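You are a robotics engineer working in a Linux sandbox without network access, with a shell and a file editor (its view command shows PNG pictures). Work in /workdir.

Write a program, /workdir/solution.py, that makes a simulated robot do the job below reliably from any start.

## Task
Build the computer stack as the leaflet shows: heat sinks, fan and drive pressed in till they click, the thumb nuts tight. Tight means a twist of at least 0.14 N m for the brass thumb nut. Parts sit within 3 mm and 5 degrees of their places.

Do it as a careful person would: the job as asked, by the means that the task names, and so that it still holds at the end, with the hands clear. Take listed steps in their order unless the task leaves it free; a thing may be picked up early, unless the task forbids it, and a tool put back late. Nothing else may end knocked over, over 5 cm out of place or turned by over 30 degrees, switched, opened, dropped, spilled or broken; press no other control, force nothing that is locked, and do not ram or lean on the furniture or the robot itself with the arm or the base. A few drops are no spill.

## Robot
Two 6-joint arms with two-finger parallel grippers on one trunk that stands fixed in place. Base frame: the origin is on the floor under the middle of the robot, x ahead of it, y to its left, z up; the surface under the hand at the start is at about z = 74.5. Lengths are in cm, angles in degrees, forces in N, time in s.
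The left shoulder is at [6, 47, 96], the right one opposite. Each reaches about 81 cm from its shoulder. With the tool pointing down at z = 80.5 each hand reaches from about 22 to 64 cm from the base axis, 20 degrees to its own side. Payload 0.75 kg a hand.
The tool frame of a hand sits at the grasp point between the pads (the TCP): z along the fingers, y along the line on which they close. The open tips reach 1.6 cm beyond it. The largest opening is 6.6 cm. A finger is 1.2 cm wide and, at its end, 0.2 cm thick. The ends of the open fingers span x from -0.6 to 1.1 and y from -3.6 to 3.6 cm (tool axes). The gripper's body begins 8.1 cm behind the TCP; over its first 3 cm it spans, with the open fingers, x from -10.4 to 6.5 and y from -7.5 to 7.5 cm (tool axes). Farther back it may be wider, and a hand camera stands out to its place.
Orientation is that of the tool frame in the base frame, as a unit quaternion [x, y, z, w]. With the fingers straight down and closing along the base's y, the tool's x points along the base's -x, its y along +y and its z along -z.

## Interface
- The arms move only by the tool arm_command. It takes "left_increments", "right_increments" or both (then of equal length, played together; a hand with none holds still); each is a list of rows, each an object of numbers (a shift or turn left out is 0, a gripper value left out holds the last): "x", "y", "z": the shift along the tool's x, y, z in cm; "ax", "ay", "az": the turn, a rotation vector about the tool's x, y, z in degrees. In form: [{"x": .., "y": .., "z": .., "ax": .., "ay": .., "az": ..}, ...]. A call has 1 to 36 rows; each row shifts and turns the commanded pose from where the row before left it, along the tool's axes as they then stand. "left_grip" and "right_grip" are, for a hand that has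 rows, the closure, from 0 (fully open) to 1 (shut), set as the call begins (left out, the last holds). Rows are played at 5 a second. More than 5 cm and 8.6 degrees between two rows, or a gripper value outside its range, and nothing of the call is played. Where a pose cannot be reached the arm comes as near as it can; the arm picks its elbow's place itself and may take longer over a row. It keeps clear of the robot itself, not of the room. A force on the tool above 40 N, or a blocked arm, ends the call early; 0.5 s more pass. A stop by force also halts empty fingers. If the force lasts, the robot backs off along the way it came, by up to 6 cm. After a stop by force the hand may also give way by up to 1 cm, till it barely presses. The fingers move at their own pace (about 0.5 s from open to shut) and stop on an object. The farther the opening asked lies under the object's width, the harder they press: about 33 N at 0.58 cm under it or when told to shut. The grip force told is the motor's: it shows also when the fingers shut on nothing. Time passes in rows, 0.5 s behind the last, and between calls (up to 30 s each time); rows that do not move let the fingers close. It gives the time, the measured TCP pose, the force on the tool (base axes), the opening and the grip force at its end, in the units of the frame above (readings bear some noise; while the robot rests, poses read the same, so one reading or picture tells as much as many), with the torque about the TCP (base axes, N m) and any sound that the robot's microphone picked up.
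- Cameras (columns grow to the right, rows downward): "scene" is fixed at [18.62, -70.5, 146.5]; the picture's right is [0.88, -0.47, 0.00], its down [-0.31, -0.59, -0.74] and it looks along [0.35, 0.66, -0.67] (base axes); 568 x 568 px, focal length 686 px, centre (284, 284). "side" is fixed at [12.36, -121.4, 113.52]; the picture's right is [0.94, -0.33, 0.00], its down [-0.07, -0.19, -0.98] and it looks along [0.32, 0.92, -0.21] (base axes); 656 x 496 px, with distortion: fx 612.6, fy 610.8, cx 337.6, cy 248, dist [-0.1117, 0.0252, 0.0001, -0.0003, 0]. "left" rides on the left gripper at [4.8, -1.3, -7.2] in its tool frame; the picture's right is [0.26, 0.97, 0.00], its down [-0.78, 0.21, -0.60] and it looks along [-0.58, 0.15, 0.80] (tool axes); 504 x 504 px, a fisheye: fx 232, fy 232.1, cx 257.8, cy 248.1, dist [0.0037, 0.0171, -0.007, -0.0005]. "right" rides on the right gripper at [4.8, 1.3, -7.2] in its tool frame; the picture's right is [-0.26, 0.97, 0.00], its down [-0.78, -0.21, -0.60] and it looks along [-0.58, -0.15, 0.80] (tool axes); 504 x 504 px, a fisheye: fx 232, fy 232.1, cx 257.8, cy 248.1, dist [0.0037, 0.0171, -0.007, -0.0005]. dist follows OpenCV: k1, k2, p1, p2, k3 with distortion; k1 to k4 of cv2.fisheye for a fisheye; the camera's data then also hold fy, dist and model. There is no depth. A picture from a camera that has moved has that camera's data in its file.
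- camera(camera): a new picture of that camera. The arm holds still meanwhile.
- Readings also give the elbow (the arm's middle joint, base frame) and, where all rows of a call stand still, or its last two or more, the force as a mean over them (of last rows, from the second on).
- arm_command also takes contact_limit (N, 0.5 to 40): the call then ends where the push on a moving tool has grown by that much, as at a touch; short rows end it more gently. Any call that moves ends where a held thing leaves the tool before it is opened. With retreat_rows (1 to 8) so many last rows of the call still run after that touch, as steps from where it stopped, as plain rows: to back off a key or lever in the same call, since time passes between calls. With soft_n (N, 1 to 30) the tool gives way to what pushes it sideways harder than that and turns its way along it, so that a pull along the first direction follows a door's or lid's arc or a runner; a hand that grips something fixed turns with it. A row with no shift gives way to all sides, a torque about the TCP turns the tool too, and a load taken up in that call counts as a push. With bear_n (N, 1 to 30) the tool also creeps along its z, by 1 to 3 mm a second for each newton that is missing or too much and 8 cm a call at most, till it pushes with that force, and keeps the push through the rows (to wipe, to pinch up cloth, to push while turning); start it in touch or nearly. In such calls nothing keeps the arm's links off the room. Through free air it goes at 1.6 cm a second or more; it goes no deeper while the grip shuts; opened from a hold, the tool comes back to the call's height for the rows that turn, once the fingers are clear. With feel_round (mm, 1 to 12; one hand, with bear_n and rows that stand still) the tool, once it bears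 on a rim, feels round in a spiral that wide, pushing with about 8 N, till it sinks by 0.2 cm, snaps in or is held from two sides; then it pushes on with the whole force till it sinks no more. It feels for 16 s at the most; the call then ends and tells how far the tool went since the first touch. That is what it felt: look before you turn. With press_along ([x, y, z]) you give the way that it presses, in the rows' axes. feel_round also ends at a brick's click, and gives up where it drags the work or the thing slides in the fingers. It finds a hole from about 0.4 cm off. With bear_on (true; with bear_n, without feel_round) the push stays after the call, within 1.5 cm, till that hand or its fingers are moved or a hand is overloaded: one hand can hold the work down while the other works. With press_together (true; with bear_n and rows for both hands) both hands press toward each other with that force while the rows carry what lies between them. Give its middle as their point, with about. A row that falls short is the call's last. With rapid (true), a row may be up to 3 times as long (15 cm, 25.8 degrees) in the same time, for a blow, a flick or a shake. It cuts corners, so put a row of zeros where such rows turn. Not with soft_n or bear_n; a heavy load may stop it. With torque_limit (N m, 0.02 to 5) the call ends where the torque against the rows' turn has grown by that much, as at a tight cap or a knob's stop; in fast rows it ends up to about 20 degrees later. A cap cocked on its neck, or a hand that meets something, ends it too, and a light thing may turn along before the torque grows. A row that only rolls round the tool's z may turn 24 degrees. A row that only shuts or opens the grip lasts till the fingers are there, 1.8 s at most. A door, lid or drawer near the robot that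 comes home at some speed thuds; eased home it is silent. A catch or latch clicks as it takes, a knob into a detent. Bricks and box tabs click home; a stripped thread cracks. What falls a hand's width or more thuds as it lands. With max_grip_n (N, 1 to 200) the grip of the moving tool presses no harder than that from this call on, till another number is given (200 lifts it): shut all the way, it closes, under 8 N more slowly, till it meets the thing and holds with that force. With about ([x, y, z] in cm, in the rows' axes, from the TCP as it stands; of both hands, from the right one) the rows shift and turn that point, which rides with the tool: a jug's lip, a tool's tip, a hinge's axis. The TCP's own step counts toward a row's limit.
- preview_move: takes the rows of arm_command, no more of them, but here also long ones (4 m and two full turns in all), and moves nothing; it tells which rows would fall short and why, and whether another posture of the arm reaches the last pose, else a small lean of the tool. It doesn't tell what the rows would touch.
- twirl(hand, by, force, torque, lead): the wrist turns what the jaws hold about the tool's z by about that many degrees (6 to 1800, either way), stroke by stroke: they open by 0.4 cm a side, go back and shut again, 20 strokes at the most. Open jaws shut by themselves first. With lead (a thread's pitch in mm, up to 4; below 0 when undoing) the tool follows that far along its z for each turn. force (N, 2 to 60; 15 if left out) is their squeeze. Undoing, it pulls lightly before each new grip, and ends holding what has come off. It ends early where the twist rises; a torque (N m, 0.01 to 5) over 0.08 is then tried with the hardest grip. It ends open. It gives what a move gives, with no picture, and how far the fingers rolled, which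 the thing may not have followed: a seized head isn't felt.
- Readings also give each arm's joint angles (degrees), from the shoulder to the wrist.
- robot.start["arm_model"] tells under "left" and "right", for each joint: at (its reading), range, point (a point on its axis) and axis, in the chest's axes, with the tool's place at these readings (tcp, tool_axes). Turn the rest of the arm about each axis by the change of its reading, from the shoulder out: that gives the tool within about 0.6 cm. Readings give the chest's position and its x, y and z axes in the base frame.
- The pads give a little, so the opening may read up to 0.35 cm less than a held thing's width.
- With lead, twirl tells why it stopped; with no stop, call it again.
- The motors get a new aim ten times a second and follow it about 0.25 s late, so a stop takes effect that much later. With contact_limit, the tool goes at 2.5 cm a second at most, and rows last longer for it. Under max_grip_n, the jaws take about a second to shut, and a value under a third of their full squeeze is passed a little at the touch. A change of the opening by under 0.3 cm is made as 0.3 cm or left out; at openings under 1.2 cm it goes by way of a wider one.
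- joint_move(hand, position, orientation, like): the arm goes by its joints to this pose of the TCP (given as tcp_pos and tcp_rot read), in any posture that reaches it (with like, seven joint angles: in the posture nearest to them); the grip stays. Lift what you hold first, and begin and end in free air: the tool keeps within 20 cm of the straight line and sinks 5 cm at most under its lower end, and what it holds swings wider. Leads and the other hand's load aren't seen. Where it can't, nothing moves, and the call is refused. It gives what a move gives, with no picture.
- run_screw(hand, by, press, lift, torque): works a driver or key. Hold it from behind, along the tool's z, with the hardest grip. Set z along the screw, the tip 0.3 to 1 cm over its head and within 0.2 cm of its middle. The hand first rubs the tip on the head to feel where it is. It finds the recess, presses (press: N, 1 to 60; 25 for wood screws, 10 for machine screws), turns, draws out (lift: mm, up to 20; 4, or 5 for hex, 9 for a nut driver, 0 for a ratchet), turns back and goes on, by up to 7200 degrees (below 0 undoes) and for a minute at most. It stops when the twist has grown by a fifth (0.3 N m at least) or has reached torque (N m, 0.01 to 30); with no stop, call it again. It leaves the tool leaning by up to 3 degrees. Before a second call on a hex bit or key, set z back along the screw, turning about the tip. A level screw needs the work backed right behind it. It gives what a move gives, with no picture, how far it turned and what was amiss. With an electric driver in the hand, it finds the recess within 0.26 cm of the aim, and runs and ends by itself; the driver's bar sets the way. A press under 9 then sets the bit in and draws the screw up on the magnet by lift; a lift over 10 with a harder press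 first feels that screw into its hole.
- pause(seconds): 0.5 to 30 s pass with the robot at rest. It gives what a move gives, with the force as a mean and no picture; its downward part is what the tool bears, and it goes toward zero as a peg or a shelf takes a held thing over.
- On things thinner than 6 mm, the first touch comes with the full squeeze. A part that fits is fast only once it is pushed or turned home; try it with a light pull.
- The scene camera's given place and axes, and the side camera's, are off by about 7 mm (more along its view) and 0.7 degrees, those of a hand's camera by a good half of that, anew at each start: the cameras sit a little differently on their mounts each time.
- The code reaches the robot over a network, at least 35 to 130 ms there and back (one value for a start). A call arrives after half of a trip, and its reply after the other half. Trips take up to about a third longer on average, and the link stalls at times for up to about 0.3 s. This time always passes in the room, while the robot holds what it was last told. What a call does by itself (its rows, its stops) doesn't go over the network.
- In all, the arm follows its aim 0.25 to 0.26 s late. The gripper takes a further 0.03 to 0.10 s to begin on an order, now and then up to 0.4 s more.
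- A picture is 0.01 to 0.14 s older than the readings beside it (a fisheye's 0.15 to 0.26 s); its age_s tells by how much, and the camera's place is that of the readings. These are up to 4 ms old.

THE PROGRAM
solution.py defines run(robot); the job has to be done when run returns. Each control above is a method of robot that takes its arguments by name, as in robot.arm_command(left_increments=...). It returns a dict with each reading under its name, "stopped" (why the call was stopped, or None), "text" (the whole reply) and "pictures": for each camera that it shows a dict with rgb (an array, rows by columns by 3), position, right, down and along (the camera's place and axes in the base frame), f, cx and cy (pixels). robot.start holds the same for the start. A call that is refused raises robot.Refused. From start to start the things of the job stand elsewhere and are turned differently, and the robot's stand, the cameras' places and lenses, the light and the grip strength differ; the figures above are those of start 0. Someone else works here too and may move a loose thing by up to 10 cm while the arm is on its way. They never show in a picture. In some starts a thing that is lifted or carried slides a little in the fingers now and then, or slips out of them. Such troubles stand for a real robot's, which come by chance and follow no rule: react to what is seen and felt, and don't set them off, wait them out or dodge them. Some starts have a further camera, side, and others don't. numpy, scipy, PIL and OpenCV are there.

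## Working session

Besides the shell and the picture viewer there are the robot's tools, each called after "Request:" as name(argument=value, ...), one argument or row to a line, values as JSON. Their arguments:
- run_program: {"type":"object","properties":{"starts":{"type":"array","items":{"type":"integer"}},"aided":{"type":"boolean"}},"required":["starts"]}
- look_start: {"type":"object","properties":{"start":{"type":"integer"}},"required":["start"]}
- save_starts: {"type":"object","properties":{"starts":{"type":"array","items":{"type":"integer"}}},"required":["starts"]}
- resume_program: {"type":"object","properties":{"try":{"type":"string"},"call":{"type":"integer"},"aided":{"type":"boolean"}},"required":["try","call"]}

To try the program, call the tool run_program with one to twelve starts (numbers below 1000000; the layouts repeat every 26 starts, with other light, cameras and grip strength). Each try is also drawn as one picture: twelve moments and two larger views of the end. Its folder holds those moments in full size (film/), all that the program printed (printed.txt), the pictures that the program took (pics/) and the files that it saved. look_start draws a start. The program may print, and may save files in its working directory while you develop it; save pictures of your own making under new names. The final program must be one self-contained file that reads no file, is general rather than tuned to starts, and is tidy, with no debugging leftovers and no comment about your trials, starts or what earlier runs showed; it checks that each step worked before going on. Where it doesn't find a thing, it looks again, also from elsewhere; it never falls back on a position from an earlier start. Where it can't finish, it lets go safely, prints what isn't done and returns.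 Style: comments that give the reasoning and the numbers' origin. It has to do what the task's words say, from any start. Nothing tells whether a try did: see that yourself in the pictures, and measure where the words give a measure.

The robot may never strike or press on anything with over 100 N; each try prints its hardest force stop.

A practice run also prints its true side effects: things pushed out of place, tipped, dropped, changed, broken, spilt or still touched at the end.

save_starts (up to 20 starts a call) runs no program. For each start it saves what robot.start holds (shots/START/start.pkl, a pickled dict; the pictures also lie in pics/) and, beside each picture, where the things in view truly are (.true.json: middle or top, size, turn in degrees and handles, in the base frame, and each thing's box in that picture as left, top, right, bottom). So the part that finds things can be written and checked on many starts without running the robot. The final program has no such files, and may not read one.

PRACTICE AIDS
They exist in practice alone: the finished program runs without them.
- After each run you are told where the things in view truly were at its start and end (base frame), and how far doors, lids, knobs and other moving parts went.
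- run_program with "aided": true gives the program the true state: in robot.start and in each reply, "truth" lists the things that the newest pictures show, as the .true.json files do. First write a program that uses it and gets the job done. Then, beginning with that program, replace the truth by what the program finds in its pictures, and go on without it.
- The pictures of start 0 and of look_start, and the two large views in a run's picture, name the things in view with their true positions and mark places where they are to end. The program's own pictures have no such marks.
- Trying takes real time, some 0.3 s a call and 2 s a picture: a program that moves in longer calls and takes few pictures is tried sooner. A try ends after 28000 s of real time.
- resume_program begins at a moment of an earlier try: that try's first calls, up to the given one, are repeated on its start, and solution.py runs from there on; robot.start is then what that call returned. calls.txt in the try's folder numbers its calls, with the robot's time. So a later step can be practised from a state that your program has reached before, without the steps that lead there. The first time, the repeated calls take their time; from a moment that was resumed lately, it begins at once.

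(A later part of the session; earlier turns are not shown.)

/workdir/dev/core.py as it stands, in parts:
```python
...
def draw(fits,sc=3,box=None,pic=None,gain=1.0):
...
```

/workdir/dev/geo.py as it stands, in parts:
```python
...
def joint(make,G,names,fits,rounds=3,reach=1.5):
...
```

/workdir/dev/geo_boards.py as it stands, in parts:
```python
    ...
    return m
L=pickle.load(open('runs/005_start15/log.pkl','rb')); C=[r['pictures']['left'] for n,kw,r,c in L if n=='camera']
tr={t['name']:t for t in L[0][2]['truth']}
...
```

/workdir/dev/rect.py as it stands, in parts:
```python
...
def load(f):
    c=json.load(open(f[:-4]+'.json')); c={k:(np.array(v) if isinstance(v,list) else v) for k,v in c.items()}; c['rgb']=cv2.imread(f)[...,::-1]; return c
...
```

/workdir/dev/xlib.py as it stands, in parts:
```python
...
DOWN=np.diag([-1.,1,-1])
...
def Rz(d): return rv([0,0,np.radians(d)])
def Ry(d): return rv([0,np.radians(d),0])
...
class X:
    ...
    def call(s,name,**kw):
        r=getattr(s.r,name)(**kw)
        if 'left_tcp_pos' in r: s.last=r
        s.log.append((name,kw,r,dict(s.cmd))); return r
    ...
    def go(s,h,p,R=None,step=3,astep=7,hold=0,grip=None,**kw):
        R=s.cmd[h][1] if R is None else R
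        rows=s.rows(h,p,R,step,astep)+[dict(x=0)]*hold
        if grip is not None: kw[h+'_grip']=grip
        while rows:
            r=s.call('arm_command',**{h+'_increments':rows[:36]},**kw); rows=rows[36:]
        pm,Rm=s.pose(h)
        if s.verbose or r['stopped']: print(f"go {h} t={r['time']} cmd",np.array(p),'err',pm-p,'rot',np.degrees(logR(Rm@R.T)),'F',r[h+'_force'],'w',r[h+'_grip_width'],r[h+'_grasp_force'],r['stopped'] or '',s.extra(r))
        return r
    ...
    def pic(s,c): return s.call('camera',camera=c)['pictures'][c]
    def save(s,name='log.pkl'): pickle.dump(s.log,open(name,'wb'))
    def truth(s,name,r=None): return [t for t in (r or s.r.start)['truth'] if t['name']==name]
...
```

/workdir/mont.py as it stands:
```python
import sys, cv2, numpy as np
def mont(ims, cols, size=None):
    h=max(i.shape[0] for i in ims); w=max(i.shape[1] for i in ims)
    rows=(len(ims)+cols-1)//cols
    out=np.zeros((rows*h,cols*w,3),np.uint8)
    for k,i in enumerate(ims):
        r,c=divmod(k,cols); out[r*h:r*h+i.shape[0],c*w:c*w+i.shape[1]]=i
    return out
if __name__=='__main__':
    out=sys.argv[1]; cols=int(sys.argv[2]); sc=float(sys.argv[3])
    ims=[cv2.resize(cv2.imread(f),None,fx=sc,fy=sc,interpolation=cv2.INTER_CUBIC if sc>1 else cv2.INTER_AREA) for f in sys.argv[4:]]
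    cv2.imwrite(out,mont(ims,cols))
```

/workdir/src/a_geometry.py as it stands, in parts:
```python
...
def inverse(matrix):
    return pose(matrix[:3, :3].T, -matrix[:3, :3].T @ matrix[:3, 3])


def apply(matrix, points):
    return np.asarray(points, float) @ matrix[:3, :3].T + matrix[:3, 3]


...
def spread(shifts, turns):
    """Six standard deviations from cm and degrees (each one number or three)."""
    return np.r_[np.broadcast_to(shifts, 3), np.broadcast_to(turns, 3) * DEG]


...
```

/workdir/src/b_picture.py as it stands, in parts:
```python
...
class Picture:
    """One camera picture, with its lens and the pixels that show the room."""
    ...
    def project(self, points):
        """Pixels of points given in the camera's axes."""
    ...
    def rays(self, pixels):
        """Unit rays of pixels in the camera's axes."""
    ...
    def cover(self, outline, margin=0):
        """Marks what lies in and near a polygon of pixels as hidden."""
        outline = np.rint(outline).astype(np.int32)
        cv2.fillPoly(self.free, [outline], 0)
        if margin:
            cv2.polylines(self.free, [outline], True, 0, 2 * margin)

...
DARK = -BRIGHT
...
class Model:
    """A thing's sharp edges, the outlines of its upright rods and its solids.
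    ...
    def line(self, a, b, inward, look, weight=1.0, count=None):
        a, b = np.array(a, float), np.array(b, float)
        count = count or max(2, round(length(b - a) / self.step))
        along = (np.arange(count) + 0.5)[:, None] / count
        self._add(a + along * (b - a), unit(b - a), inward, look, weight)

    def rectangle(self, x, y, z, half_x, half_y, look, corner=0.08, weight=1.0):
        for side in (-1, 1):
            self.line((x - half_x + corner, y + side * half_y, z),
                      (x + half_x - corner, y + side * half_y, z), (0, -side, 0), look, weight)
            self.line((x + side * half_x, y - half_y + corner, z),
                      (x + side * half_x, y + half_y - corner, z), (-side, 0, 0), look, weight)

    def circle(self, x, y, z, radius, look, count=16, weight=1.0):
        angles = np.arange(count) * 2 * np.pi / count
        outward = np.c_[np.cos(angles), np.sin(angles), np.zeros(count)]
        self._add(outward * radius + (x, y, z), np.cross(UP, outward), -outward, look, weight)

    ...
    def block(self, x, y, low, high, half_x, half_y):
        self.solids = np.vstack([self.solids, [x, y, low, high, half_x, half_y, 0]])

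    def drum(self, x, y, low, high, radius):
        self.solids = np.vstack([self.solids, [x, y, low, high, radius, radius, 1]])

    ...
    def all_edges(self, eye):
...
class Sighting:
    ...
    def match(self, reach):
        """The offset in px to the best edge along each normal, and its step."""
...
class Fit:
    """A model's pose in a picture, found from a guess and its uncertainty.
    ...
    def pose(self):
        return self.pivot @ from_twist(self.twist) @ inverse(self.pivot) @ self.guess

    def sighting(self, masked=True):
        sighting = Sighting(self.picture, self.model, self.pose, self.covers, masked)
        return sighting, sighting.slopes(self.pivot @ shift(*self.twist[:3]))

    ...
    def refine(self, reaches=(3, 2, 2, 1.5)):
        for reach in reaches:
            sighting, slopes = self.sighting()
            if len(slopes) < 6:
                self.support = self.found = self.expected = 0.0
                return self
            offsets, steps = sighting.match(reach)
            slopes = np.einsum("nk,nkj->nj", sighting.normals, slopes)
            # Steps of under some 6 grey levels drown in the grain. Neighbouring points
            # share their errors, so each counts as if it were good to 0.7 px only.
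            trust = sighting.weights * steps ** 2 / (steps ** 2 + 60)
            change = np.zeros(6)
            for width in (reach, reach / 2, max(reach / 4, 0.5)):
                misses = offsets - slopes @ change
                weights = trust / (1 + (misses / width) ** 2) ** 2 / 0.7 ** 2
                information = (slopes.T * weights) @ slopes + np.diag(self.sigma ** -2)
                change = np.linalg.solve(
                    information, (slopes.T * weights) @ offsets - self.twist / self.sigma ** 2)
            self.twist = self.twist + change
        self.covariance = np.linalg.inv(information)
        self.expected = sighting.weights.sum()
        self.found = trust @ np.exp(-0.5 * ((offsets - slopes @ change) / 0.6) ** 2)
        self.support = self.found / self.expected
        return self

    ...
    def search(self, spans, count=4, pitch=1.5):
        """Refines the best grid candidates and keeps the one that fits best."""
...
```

View /workdir/v/a.png

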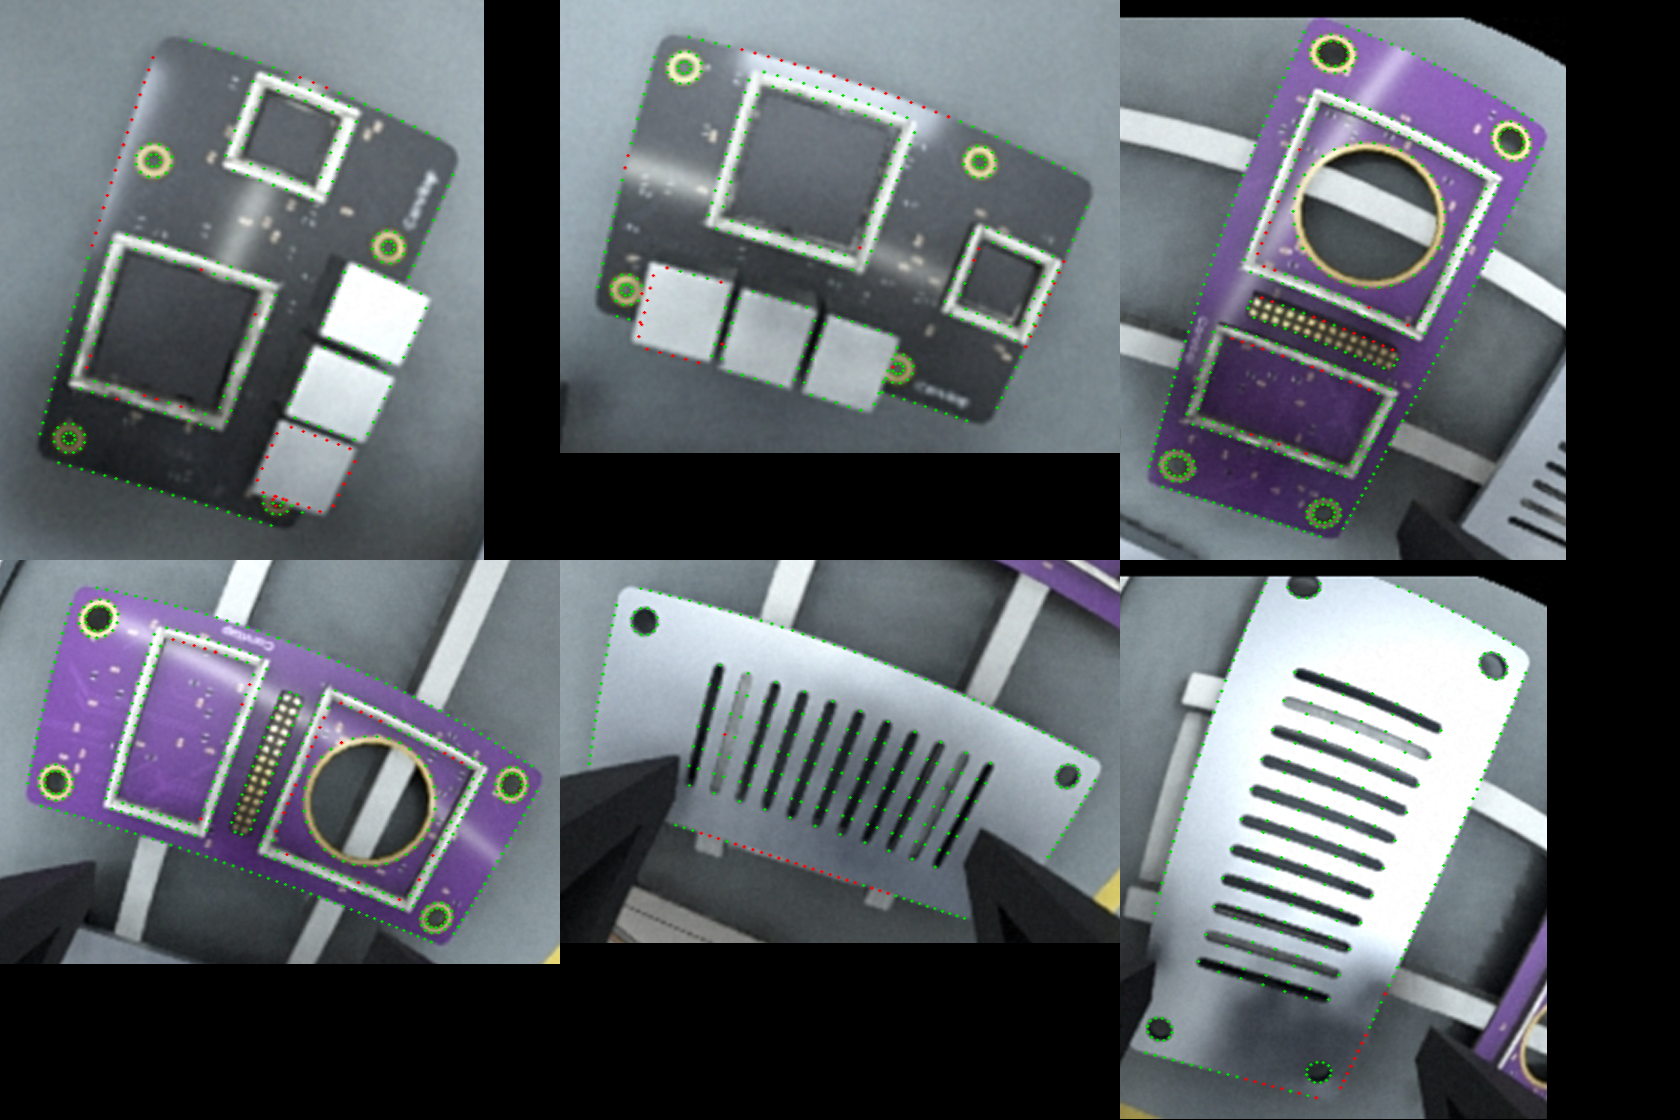

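```bash
cd /workdir
cat > dev/geo_finger.py <<'E'
from geo import *
MR=np.array([[.2564,.9666,0],[-.7759,.2056,-.5964],[-.5764,.1531,.8027]]).T
def mount(h):
    R=MR if h=='left' else np.diag([1,-1,1])@MR@np.diag([-1,1,1])
    return pose(Rotation.from_matrix(R).as_matrix(),[4.83,-1.28 if h=='left' else 1.28,-7.25])
def make(G,w):
    m=Model(.15); g=type('g',(),G)
    for s in(-1,1):
        P=lambda x,y,z:(x,s*(w/2+y),z)
        m.line(P(g.xa-.08,g.y0,g.zt),P(g.xb+.08,g.y0,g.zt),(0,s,-1),DARK,count=8,weight=2)
        m.line(P(g.xb,g.y0,g.zt),P(g.xf,g.yf,-5),(1,0,0),DARK,count=40)
        m.line(P(g.xa,g.y1,g.zt),P(g.xn,g.yn,-2),(-1,0,0),DARK,count=25)
    return m
G=dict(xa=.75,xb=-.25,y0=0,zt=1.55,xf=-2.3,yf=.7,y1=.2,xn=1.6,yn=1.2)
V=[]
L=pickle.load(open('runs/006_start10/log.pkl','rb')); w=None
for n,kw,r,c in L[:16]:
    if n=='camera': V.append(('10left',Picture(r['pictures']['left']),w))
    else: w=r['left_grip_width']
V=[v for v in V if v[2]>1]
for s in range(26):
    d=pickle.load(open(f'shots/{s}/start.pkl','rb'))
    for h in('left','right'):
        if (s,h)!=(10,'left'): V.append((f'{s}{h}',Picture(d['pictures'][h]),d[h+'_grip_width']))
tw={}
def mk(k,p,w):
    g=inverse(mount('left' if 'left' in k else 'right')); f=Fit(p,make(G,w),g,g,spread(.3,.45)); f.twist=tw.get(k,np.zeros(6)).copy(); return f
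f=mk(*V[0]); f.search(spread(.9,0),pitch=3); tw['10left']=f.twist
names=list(G)
for it in range(12):
    use=V[:5] if it<4 else V
    keys=sorted({v[0] for v in use}); n=len(names)
    rows=[]
    for k,p,w in use:
        f=mk(k,p,w)
        if it in(4,8) and k!='10left': f.twist=np.zeros(6); f.search(spread(.9,0),pitch=3); tw[k]=f.twist
        s,J=f.sighting(); o,st=s.match(8 if it<2 else 4 if it<5 else 2); cols=[]
        for nm in names:
            g=dict(G); g[nm]+=1e-4; e=make(g,w).all_edges(np.zeros(3))[s.shown]
            cols.append(((p.project(apply(f.pose,e[:,:3]))-s.pixels)*s.normals).sum(1)/1e-4)
        A=np.zeros((len(o),n+6*len(keys))); A[:,:n]=np.array(cols).T; i=n+6*keys.index(k); A[:,i:i+6]=np.einsum('nk,nkj->nj',s.normals,J)
        rows.append((A,o,s.weights*st**2/(st**2+200)*(5 if k=='10left' else 1)))
    A=np.vstack([r[0] for r in rows]); o=np.concatenate([r[1] for r in rows]); tr=np.concatenate([r[2] for r in rows])
    sg=np.r_[np.full(n,.3),np.tile(spread(.3,.45),len(keys))]; x0=np.r_[np.zeros(n),np.concatenate([tw[k] for k in keys])]; d=np.zeros(len(sg))
    for wd in((5,3,2) if it<3 else (2,1,.6)):
        W=tr/(1+((o-A@d)/wd)**2)**2/.5; d=np.linalg.solve((A.T*W)@A+np.diag(sg**-2),(A.T*W)@o-x0/sg**2)
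    for i,nm in enumerate(names): G[nm]+=d[i]
    for i,k in enumerate(keys): tw[k]=tw[k]+d[n+6*i:n+6*i+6]
print({k:round(float(v),3) for k,v in G.items()})
T=np.array(list(tw.values())); print(T.mean(0),T[:,:3].std(0),T[:,3:].std(0)/DEG,abs(T[:,:3]).max(0),tw['10left'])
fs=[mk(*v).refine((1.5,)) for v in V]; print(np.array([f.support for f in fs]))
w=np.argsort([f.support for f in fs])
cv2.imwrite('v/a.png',mont([draw([fs[i]],480) for i in(0,4,w[0],w[1])],4))
E
python3 dev/geo_finger.py
```

```text
{'xa': 0.845, 'xb': -0.12, 'y0': -0.001, 'zt': 1.639, 'xf': -2.546, 'yf': 0.672, 'y1': 0.234, 'xn': 1.575, 'yn': 1.796}
[-0.   -0.04 -0.    0.    0.    0.  ] [0.34 0.27 0.4 ] [0.24 0.25 0.23] [0.87 0.63 1.18] [ 0.49 -0.44 -0.17  0.    0.01 -0.01]
[0.97 0.94 0.92 0.9  0.97 0.97 0.97 0.88 0.97 0.95 0.99 0.97 0.93 0.94 0.96 0.97 0.88 0.96 0.97 0.95 0.96 0.94 0.95 0.97 0.98 0.96 0.89 0.94 0.93 0.94 0.94 0.98 0.95 0.94 0.97 0.97 0.96 0.96 0.95
 0.96 0.96 0.97 0.97 0.86 0.97 0.95 0.94 0.86 0.95 0.94 0.91 0.94 0.97 0.95 0.97 0.97]
```

View /workdir/v/a.png

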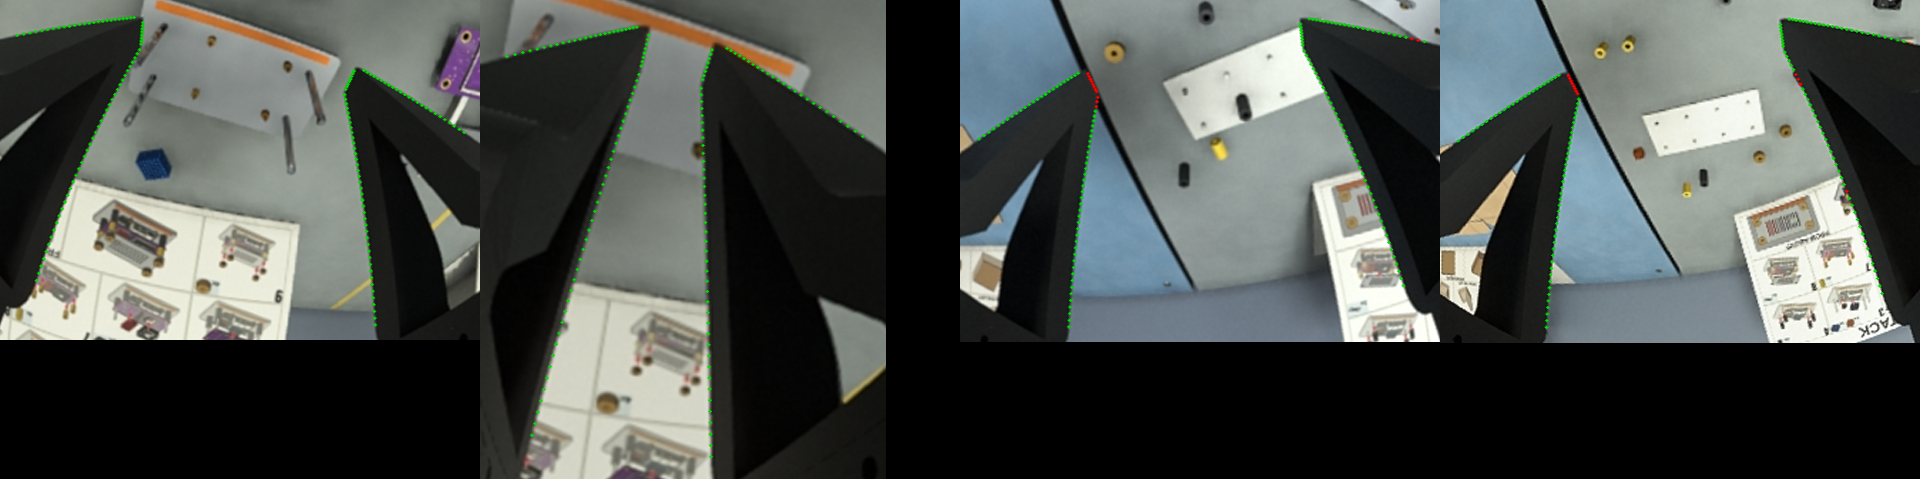

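```bash
cd /workdir
cat > src/c_models.py <<'E'
# ---------------------------------------------------------------------------
# The parts. Sizes are in cm, measured by fitting these models to close-ups.
# Each part's origin lies in the middle of its underside. The frame's x runs to
# the right in the leaflet, with the orange stripe in front (at -y).
# ---------------------------------------------------------------------------

PLATE_TOP = 1.15
POST_TOP = 7.42
POSTS = [(-5.6, -2.2), (5.6, -2.2), (-5.6, 2.2), (5.6, 2.2)]
STUDS = [(-3.8, -2.3), (2.0, -2.3), (-3.8, 2.3), (2.0, 2.3)]
BOARD = 0.16                      # thickness of the two circuit boards
MAIN_LEVEL = PLATE_TOP + 0.5      # undersides above the table, once built
ADDON_LEVEL = PLATE_TOP + 3.0
PANEL_LEVEL = ADDON_LEVEL + BOARD + 2.2


def frame_model():
    model = Model()
    model.rectangle(0, 0, PLATE_TOP, 7.5, 4.2, BRIGHT, corner=0.6)
    model.block(0, 0, 0, PLATE_TOP, 7.5, 4.2)
    model.rectangle(0, -3.645, PLATE_TOP, 6.58, 0.335, WARM)
    for x, y in POSTS:
        model.rod(x, y, PLATE_TOP + 0.3, POST_TOP - 0.5, 0.275, DARK, count=14)
        model.drum(x, y, PLATE_TOP, POST_TOP - 0.4, 0.275)
        model.circle(x, y, POST_TOP, 0.19, EITHER, count=10)
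    for x, y in STUDS:
        model.drum(x, y, PLATE_TOP, MAIN_LEVEL, 0.29)
        for z in (PLATE_TOP, MAIN_LEVEL - 0.05):
            model.circle(x, y, z, 0.29, WARM, count=12, weight=0.7)
    return model


def add_socket(model, x, y, height, half_x, half_y):
    """A white rim, 0.225 thick, on a board."""
    model.rectangle(x, y, BOARD + height, half_x, half_y, BRIGHT)
    model.rectangle(x, y, BOARD + height, half_x - 0.225, half_y - 0.225, DARK, weight=0.4)
    for side in (-1, 1):
        model.block(x + side * (half_x - 0.11), y, BOARD, BOARD + height, 0.11, half_y)
        model.block(x, y + side * (half_y - 0.11), BOARD, BOARD + height, half_x, 0.11)


def main_model():
    model = Model()
    model.rectangle(0, 0, BOARD, 4.4, 2.9, DARK, corner=0.4)
    model.block(0, 0, 0, BOARD, 4.4, 2.9)
    for x, y in STUDS:
        model.circle(x, y, BOARD, 0.324, WARM + BRIGHT / 2, count=12)
    add_socket(model, -1.0, 1.0, 0.5, 1.55, 1.55)
    add_socket(model, 3.2, 0.2, 0.5, 0.95, 0.95)
    for x, half, height in ((-2.55, 0.8, 1.35), (-0.85, 0.7, 1.55), (0.75, 0.7, 1.55)):
        model.rectangle(x, -2.1, BOARD + height, half, 0.8, BRIGHT)
        model.block(x, -2.1, BOARD, BOARD + height, half, 0.8)
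    return model


def addon_model():
    model = Model()
    model.rectangle(0, 0, BOARD, 6.4, 2.95, PURPLE, corner=0.4)
    model.block(0, 0, 0, BOARD, 6.4, 2.95)
    for x, y in POSTS:
        model.circle(x, y, BOARD, 0.496, YELLOW, count=14)
        model.circle(x, y, BOARD, 0.32, DARK / 2 - YELLOW, count=12)
    model.circle(-2.3, 0, BOARD, 1.738, YELLOW, count=36)
    add_socket(model, -2.3, 0, 0.4, 2.25, 2.25)
    add_socket(model, 2.7, 0, 0.4, 1.35, 2.35)
    model.block(0.6, 0, BOARD, BOARD + 0.82, 0.25, 1.8)
    return model


def panel_model():
    model = Model()
    model.rectangle(0, 0, 0.3, 6.4, 2.95, BRIGHT, corner=0.4)
    model.block(0, 0, 0, 0.3, 6.4, 2.95)
    for x, y in POSTS:
        model.circle(x, y, 0.3, 0.335, DARK, count=14)
    for x in np.arange(-5, 6) * 0.7:
        for side in (-1, 1):
            edge = x + side * 0.133
            model.line((edge, -1.4, 0.3), (edge, 1.4, 0.3), (-side, 0, 0), DARK, 0.7, count=5)
            model.line((x - 0.03, side * 1.66, 0.3), (x + 0.03, side * 1.66, 0.3),
                       (0, -side, 0), DARK, count=1)
    return model


# The fingers are V-shaped blades. Their ends are 1 cm wide, and the middle of
# an end lies a little toward the camera from the tool's axis.
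TIP = 1.64
PAD_X = 0.36
FULL_OPENING = 6.6


def finger_model(opening):
    """The three edges of each finger that its camera sees against the room."""
    model = Model()
    for side in (-1, 1):
        inner = side * opening / 2
        model.line((0.76, inner, TIP), (-0.04, inner, TIP), (0, side, -1), DARK, 2, count=8)
        model.line((-0.12, inner, TIP), (-2.546, inner + side * 0.672, -5), (1, 0, 0), DARK,
                   count=40)
        model.line((0.845, inner + side * 0.234, TIP), (1.575, inner + side * 1.796, -2),
                   (-1, 0, 0), DARK, count=25)
    return model


def finger_hulls(opening):
    """Corners of convex pieces, in the tool's axes, that cover the fingers."""
    blade = [(0.85, 0, TIP), (0.85, 0.24, TIP), (-0.12, 0, TIP), (-0.12, 0.24, TIP),
             (-2.8, 0.7, -5.7), (-2.8, 2.6, -5.7), (1.95, 0.55, -3.8), (1.95, 2.6, -3.8)]
    knuckle = [(x, y, z) for x, z in ((1.7, -3.7), (2.7, -4.2), (3.1, -5.2), (2.7, -8.5),
                                      (-2.5, -8.5), (-2.5, -5.5)) for y in (0.6, 3.0)]
    return [(np.array(piece) + (0, opening / 2, 0)) * (1, side, 1)
            for piece in (blade, knuckle) for side in (-1, 1)]
E
cat >> dev/core.py <<'E'
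MR=np.array([[.2564,.9666,0],[-.7759,.2056,-.5964],[-.5764,.1531,.8027]]).T
def mount0(h):
    R=MR if h=='left' else np.diag([1,-1,1])@MR@np.diag([-1,1,1])
    return pose(Rotation.from_matrix(R).as_matrix(),[4.83,-1.28 if h=='left' else 1.28,-7.25])
def cal_mount(shot,h,w=6.6):
    g=inverse(mount0(h)); f=Fit(Picture(shot),finger_model(w),g,g,spread(.4,.3)); f.search(spread(1.2,0),pitch=3); return inverse(f.pose)
def mask_fingers(p,mount,w):
    tc=inverse(mount)
    for H in finger_hulls(w):
        pts=(H[:,None,None]+(H[None,:,None]-H[:,None,None])*np.linspace(0,1,5)[:,None]).reshape(-1,3)
        p.cover(cv2.convexHull(p.project(apply(tc,pts)).astype(np.float32))[:,0],3)
    r=p.rays(np.indices(p.free.shape)[::-1].transpose(1,2,0)); p.free[r@mount[2,:3]<.3]=0
    return p
E
cat > solution.py <<'E'
import sys; sys.path.insert(0,'/workdir/dev')
from xlib import *
def run(robot):
    x=X(robot); x.verbose=False
    h='left'
    x.go('right',[25,-30,100],DOWN)
    def jm(p,R):
        r=x.call('joint_move',hand=h,position=list(map(float,p)),orientation=list(Rot.from_matrix(R).as_quat())); x.cmd[h]=(np.array(p,float),R)
    F=np.array(x.truth('stack frame')[0]['centre']); S=np.array([6,47,96.])
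    jm([F[0]-3,F[1]+3,92],DOWN); x.pic(h)
    rng=np.random.default_rng(1); n=0
    while n<28:
        yaw=rng.uniform(-130,60); tilt=rng.choice([0,0,15,30]); d=F-S; az=np.degrees(np.arctan2(d[1],d[0]))+rng.normal()*30
        R=Rz(az)@Ry(-tilt)@Rz(yaw-az)@DOWN
        p=np.r_[F[:2]+Rz(yaw)[:2,0]*4+rng.normal(size=2)*5,rng.uniform(87.5,95)]
        if np.linalg.norm(p-20*R[:,2]-S)>58.5 or p[0]>56 or (tilt and abs((yaw-az+180)%360-180)>70): continue
        x.go(h,p,R,hold=1); x.pic(h); n+=1
    p0=np.array([F[0]+3,F[1]-2,86.5]); R=Rz(-30)@DOWN
    x.go(h,p0+[0,0,3],R,hold=1)
    for i in range(24):
        x.go(h,p0+rng.normal(size=3)*.5,Rz(rng.normal()*1.5)@R,hold=1); x.pic(h)
    x.save()
E
```

```text
(no output)
```

Request:
run_program(
  starts=[10,15,23],
  aided=true,
)

```text
start 10: the program ran to its end; ended at 100 s after 108 calls; force stops 0; side effects: none; picture: runs/009_start10/film.png
truly, at the start (base frame, cm): stack frame middle [47.1, 28.7, 78.2], turned -91.0 degrees; main board middle [30.2, 37.9, 75.4], turned 162.0 degrees; add-on board middle [38.1, 50.8, 76.2], turned -79.0 degrees; vented top panel middle [47.2, 52.5, 75.8], turned -79.0 degrees; long spacer middle [35.7, 2.8, 76.6], turned 52.0 degrees; short spacer middle [51.6, -8.5, 75.6], turned 142.0 degrees; long spacer middle [58.3, -8.1, 76.0], turned 48.0 degrees; short spacer middle [26.5, 18.4, 75.6], turned -18.0 degrees; long spacer middle [27.0, 1.8, 76.0], turned -85.0 degrees; short spacer middle [30.8, 18.7, 75.6], turned 74.0 degrees; long spacer middle [50.5, 16.4, 76.0], turned -23.0 degrees; short spacer middle [59.1, 4.6, 75.6], turned -146.0 degrees; large heat sink middle [59.1, 24.5, 75.3], turned 32.0 degrees; small heat sink middle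 [59.0, -2.7, 75.2], turned 150.0 degrees; small fan middle [38.9, 20.1, 75.1], turned -97.0 degrees; finned drive middle [38.2, 31.0, 75.1], turned 8.0 degrees
truly, at the end (base frame, cm): stack frame middle [47.1, 28.7, 78.2], turned -91.0 degrees; main board middle [30.2, 37.9, 75.4], turned 162.0 degrees; add-on board middle [38.1, 50.8, 76.2], turned -79.0 degrees; vented top panel middle [47.2, 52.5, 75.8], turned -79.0 degrees; long spacer middle [35.7, 2.8, 76.6], turned 52.0 degrees; short spacer middle [51.6, -8.5, 75.6], turned 142.0 degrees; long spacer middle [58.3, -8.1, 76.0], turned 48.0 degrees; short spacer middle [26.5, 18.4, 75.6], turned -18.0 degrees; long spacer middle [27.0, 1.8, 76.0], turned -85.0 degrees; short spacer middle [30.8, 18.7, 75.6], turned 74.0 degrees; long spacer middle [50.5, 16.4, 76.0], turned -23.0 degrees; short spacer middle [59.1, 4.6, 75.6], turned -146.0 degrees; large heat sink middle [59.1, 24.5, 75.3], turned 32.0 degrees; small heat sink middle [59.0, -2.7, 75.2], turned 150.0 degrees; small fan middle [38.9, 20.1, 75.1], turned -97.0 degrees; finned drive middle [38.2, 31.0, 75.1], turned 8.0 degrees

start 15: the program ran to its end; ended at 100 s after 108 calls; force stops 0; side effects: none; picture: runs/009_start15/film.png
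truly, at the start (base frame, cm): stack frame middle [50.9, 26.3, 78.2], turned 103.0 degrees; main board middle [39.4, 29.8, 75.4], turned 94.0 degrees; add-on board middle [52.6, 43.8, 76.2], turned -80.0 degrees; vented top panel middle [61.7, 45.4, 75.8], turned -80.0 degrees; long spacer middle [38.5, -9.7, 76.0], turned 46.0 degrees; short spacer middle [59.8, 7.1, 75.6], turned -91.0 degrees; long spacer middle [42.5, -8.7, 76.0], turned -86.0 degrees; short spacer middle [44.9, 10.8, 75.6], turned 26.0 degrees; long spacer middle [28.4, -13.0, 76.0], turned 34.0 degrees; short spacer middle [41.4, -15.2, 75.6], turned 108.0 degrees; long spacer middle [50.0, 2.0, 76.6], turned 58.0 degrees; short spacer middle [28.9, -1.6, 75.6], turned -173.0 degrees; large heat sink middle [53.5, 11.4, 75.3], turned -40.0 degrees; small heat sink middle [42.4, 3.5, 75.2], turned 40.0 degrees; small fan middle [36.9, 6.6, 75.1], turned 135.0 degrees; finned drive middle [30.1, 26.6, 75.1], turned -74.0 degrees
truly, at the end (base frame, cm): stack frame middle [50.9, 26.3, 78.2], turned 103.0 degrees; main board middle [39.4, 29.8, 75.4], turned 94.0 degrees; add-on board middle [52.6, 43.8, 76.2], turned -80.0 degrees; vented top panel middle [61.7, 45.4, 75.8], turned -80.0 degrees; long spacer middle [38.5, -9.7, 76.0], turned 46.0 degrees; short spacer middle [59.8, 7.1, 75.6], turned -91.0 degrees; long spacer middle [42.5, -8.7, 76.0], turned -86.0 degrees; short spacer middle [44.9, 10.8, 75.6], turned 26.0 degrees; long spacer middle [28.4, -13.0, 76.0], turned 34.0 degrees; short spacer middle [41.4, -15.2, 75.6], turned 108.0 degrees; long spacer middle [50.0, 2.0, 76.6], turned 58.0 degrees; short spacer middle [28.9, -1.6, 75.6], turned -173.0 degrees; large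 heat sink middle [53.5, 11.4, 75.3], turned -40.0 degrees; small heat sink middle [42.4, 3.5, 75.2], turned 40.0 degrees; small fan middle [36.9, 6.6, 75.1], turned 135.0 degrees; finned drive middle [30.1, 26.6, 75.1], turned -74.0 degrees

start 23: the program ran to its end; ended at 105 s after 108 calls; force stops 0; side effects: none; picture: runs/009_start23/film.png
truly, at the start (base frame, cm): stack frame middle [40.3, 18.9, 78.2], turned 80.0 degrees; main board middle [38.0, 35.0, 76.6], turned -91.0 degrees; add-on board middle [46.8, 40.8, 76.2], turned -75.0 degrees; vented top panel middle [55.7, 43.2, 75.8], turned -75.0 degrees; long spacer middle [57.0, 9.1, 76.0], turned 40.0 degrees; short spacer middle [53.0, 25.9, 75.6], turned 66.0 degrees; long spacer middle [32.4, 7.0, 76.0], turned 46.0 degrees; short spacer middle [49.1, -9.2, 76.2], turned 19.0 degrees; long spacer middle [48.3, -18.8, 76.0], turned 67.0 degrees; short spacer middle [29.6, -2.4, 75.6], turned 66.0 degrees; long spacer middle [53.2, 0.6, 76.0], turned -117.0 degrees; short spacer middle [57.1, -8.3, 75.6], turned 114.0 degrees; large heat sink middle [49.1, 10.8, 75.3], turned 79.0 degrees; small heat sink middle [33.0, -12.6, 75.2], turned 69.0 degrees; small fan middle [34.4, -7.7, 75.1], turned 167.0 degrees; finned drive middle [28.1, -12.6, 75.1], turned -75.0 degrees
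truly, at the end (base frame, cm): stack frame middle [40.3, 18.9, 78.2], turned 80.0 degrees; main board middle [38.0, 35.0, 76.6], turned -91.0 degrees; add-on board middle [46.8, 40.8, 76.2], turned -75.0 degrees; vented top panel middle [55.7, 43.2, 75.8], turned -75.0 degrees; long spacer middle [57.0, 9.1, 76.0], turned 40.0 degrees; short spacer middle [53.0, 25.9, 75.6], turned 66.0 degrees; long spacer middle [32.4, 7.0, 76.0], turned 46.0 degrees; short spacer middle [49.1, -9.2, 76.2], turned 19.0 degrees; long spacer middle [48.3, -18.8, 76.0], turned 67.0 degrees; short spacer middle [29.6, -2.4, 75.6], turned 66.0 degrees; long spacer middle [53.2, 0.6, 76.0], turned -117.0 degrees; short spacer middle [57.1, -8.3, 75.6], turned 114.0 degrees; large heat sink middle [49.1, 10.8, 75.3], turned 79.0 degrees; small heat sink middle [33.0, -12.6, 75.2], turned 69.0 degrees; small fan middle [34.4, -7.7, 75.1], turned 167.0 degrees; finned drive middle [28.1, -12.6, 75.1], turned -75.0 degrees
```

```bash
cd /workdir; ls; ls src dev runs
```

```text
crop.py
dev
mont.py
pics
runs
shots
solution.py
src
start0
v
dev:
__pycache__
an1.py
core.py
geo.py
geo_boards.py
geo_finger.py
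geo_frame.py
pnp0.py
rect.py
xlib.py

runs:
003_start0
004_start9
005_start15
006_start10
007_start10
008_start10
009_start10
009_start15
009_start23

src:
a_geometry.py
b_picture.py
c_models.py
```

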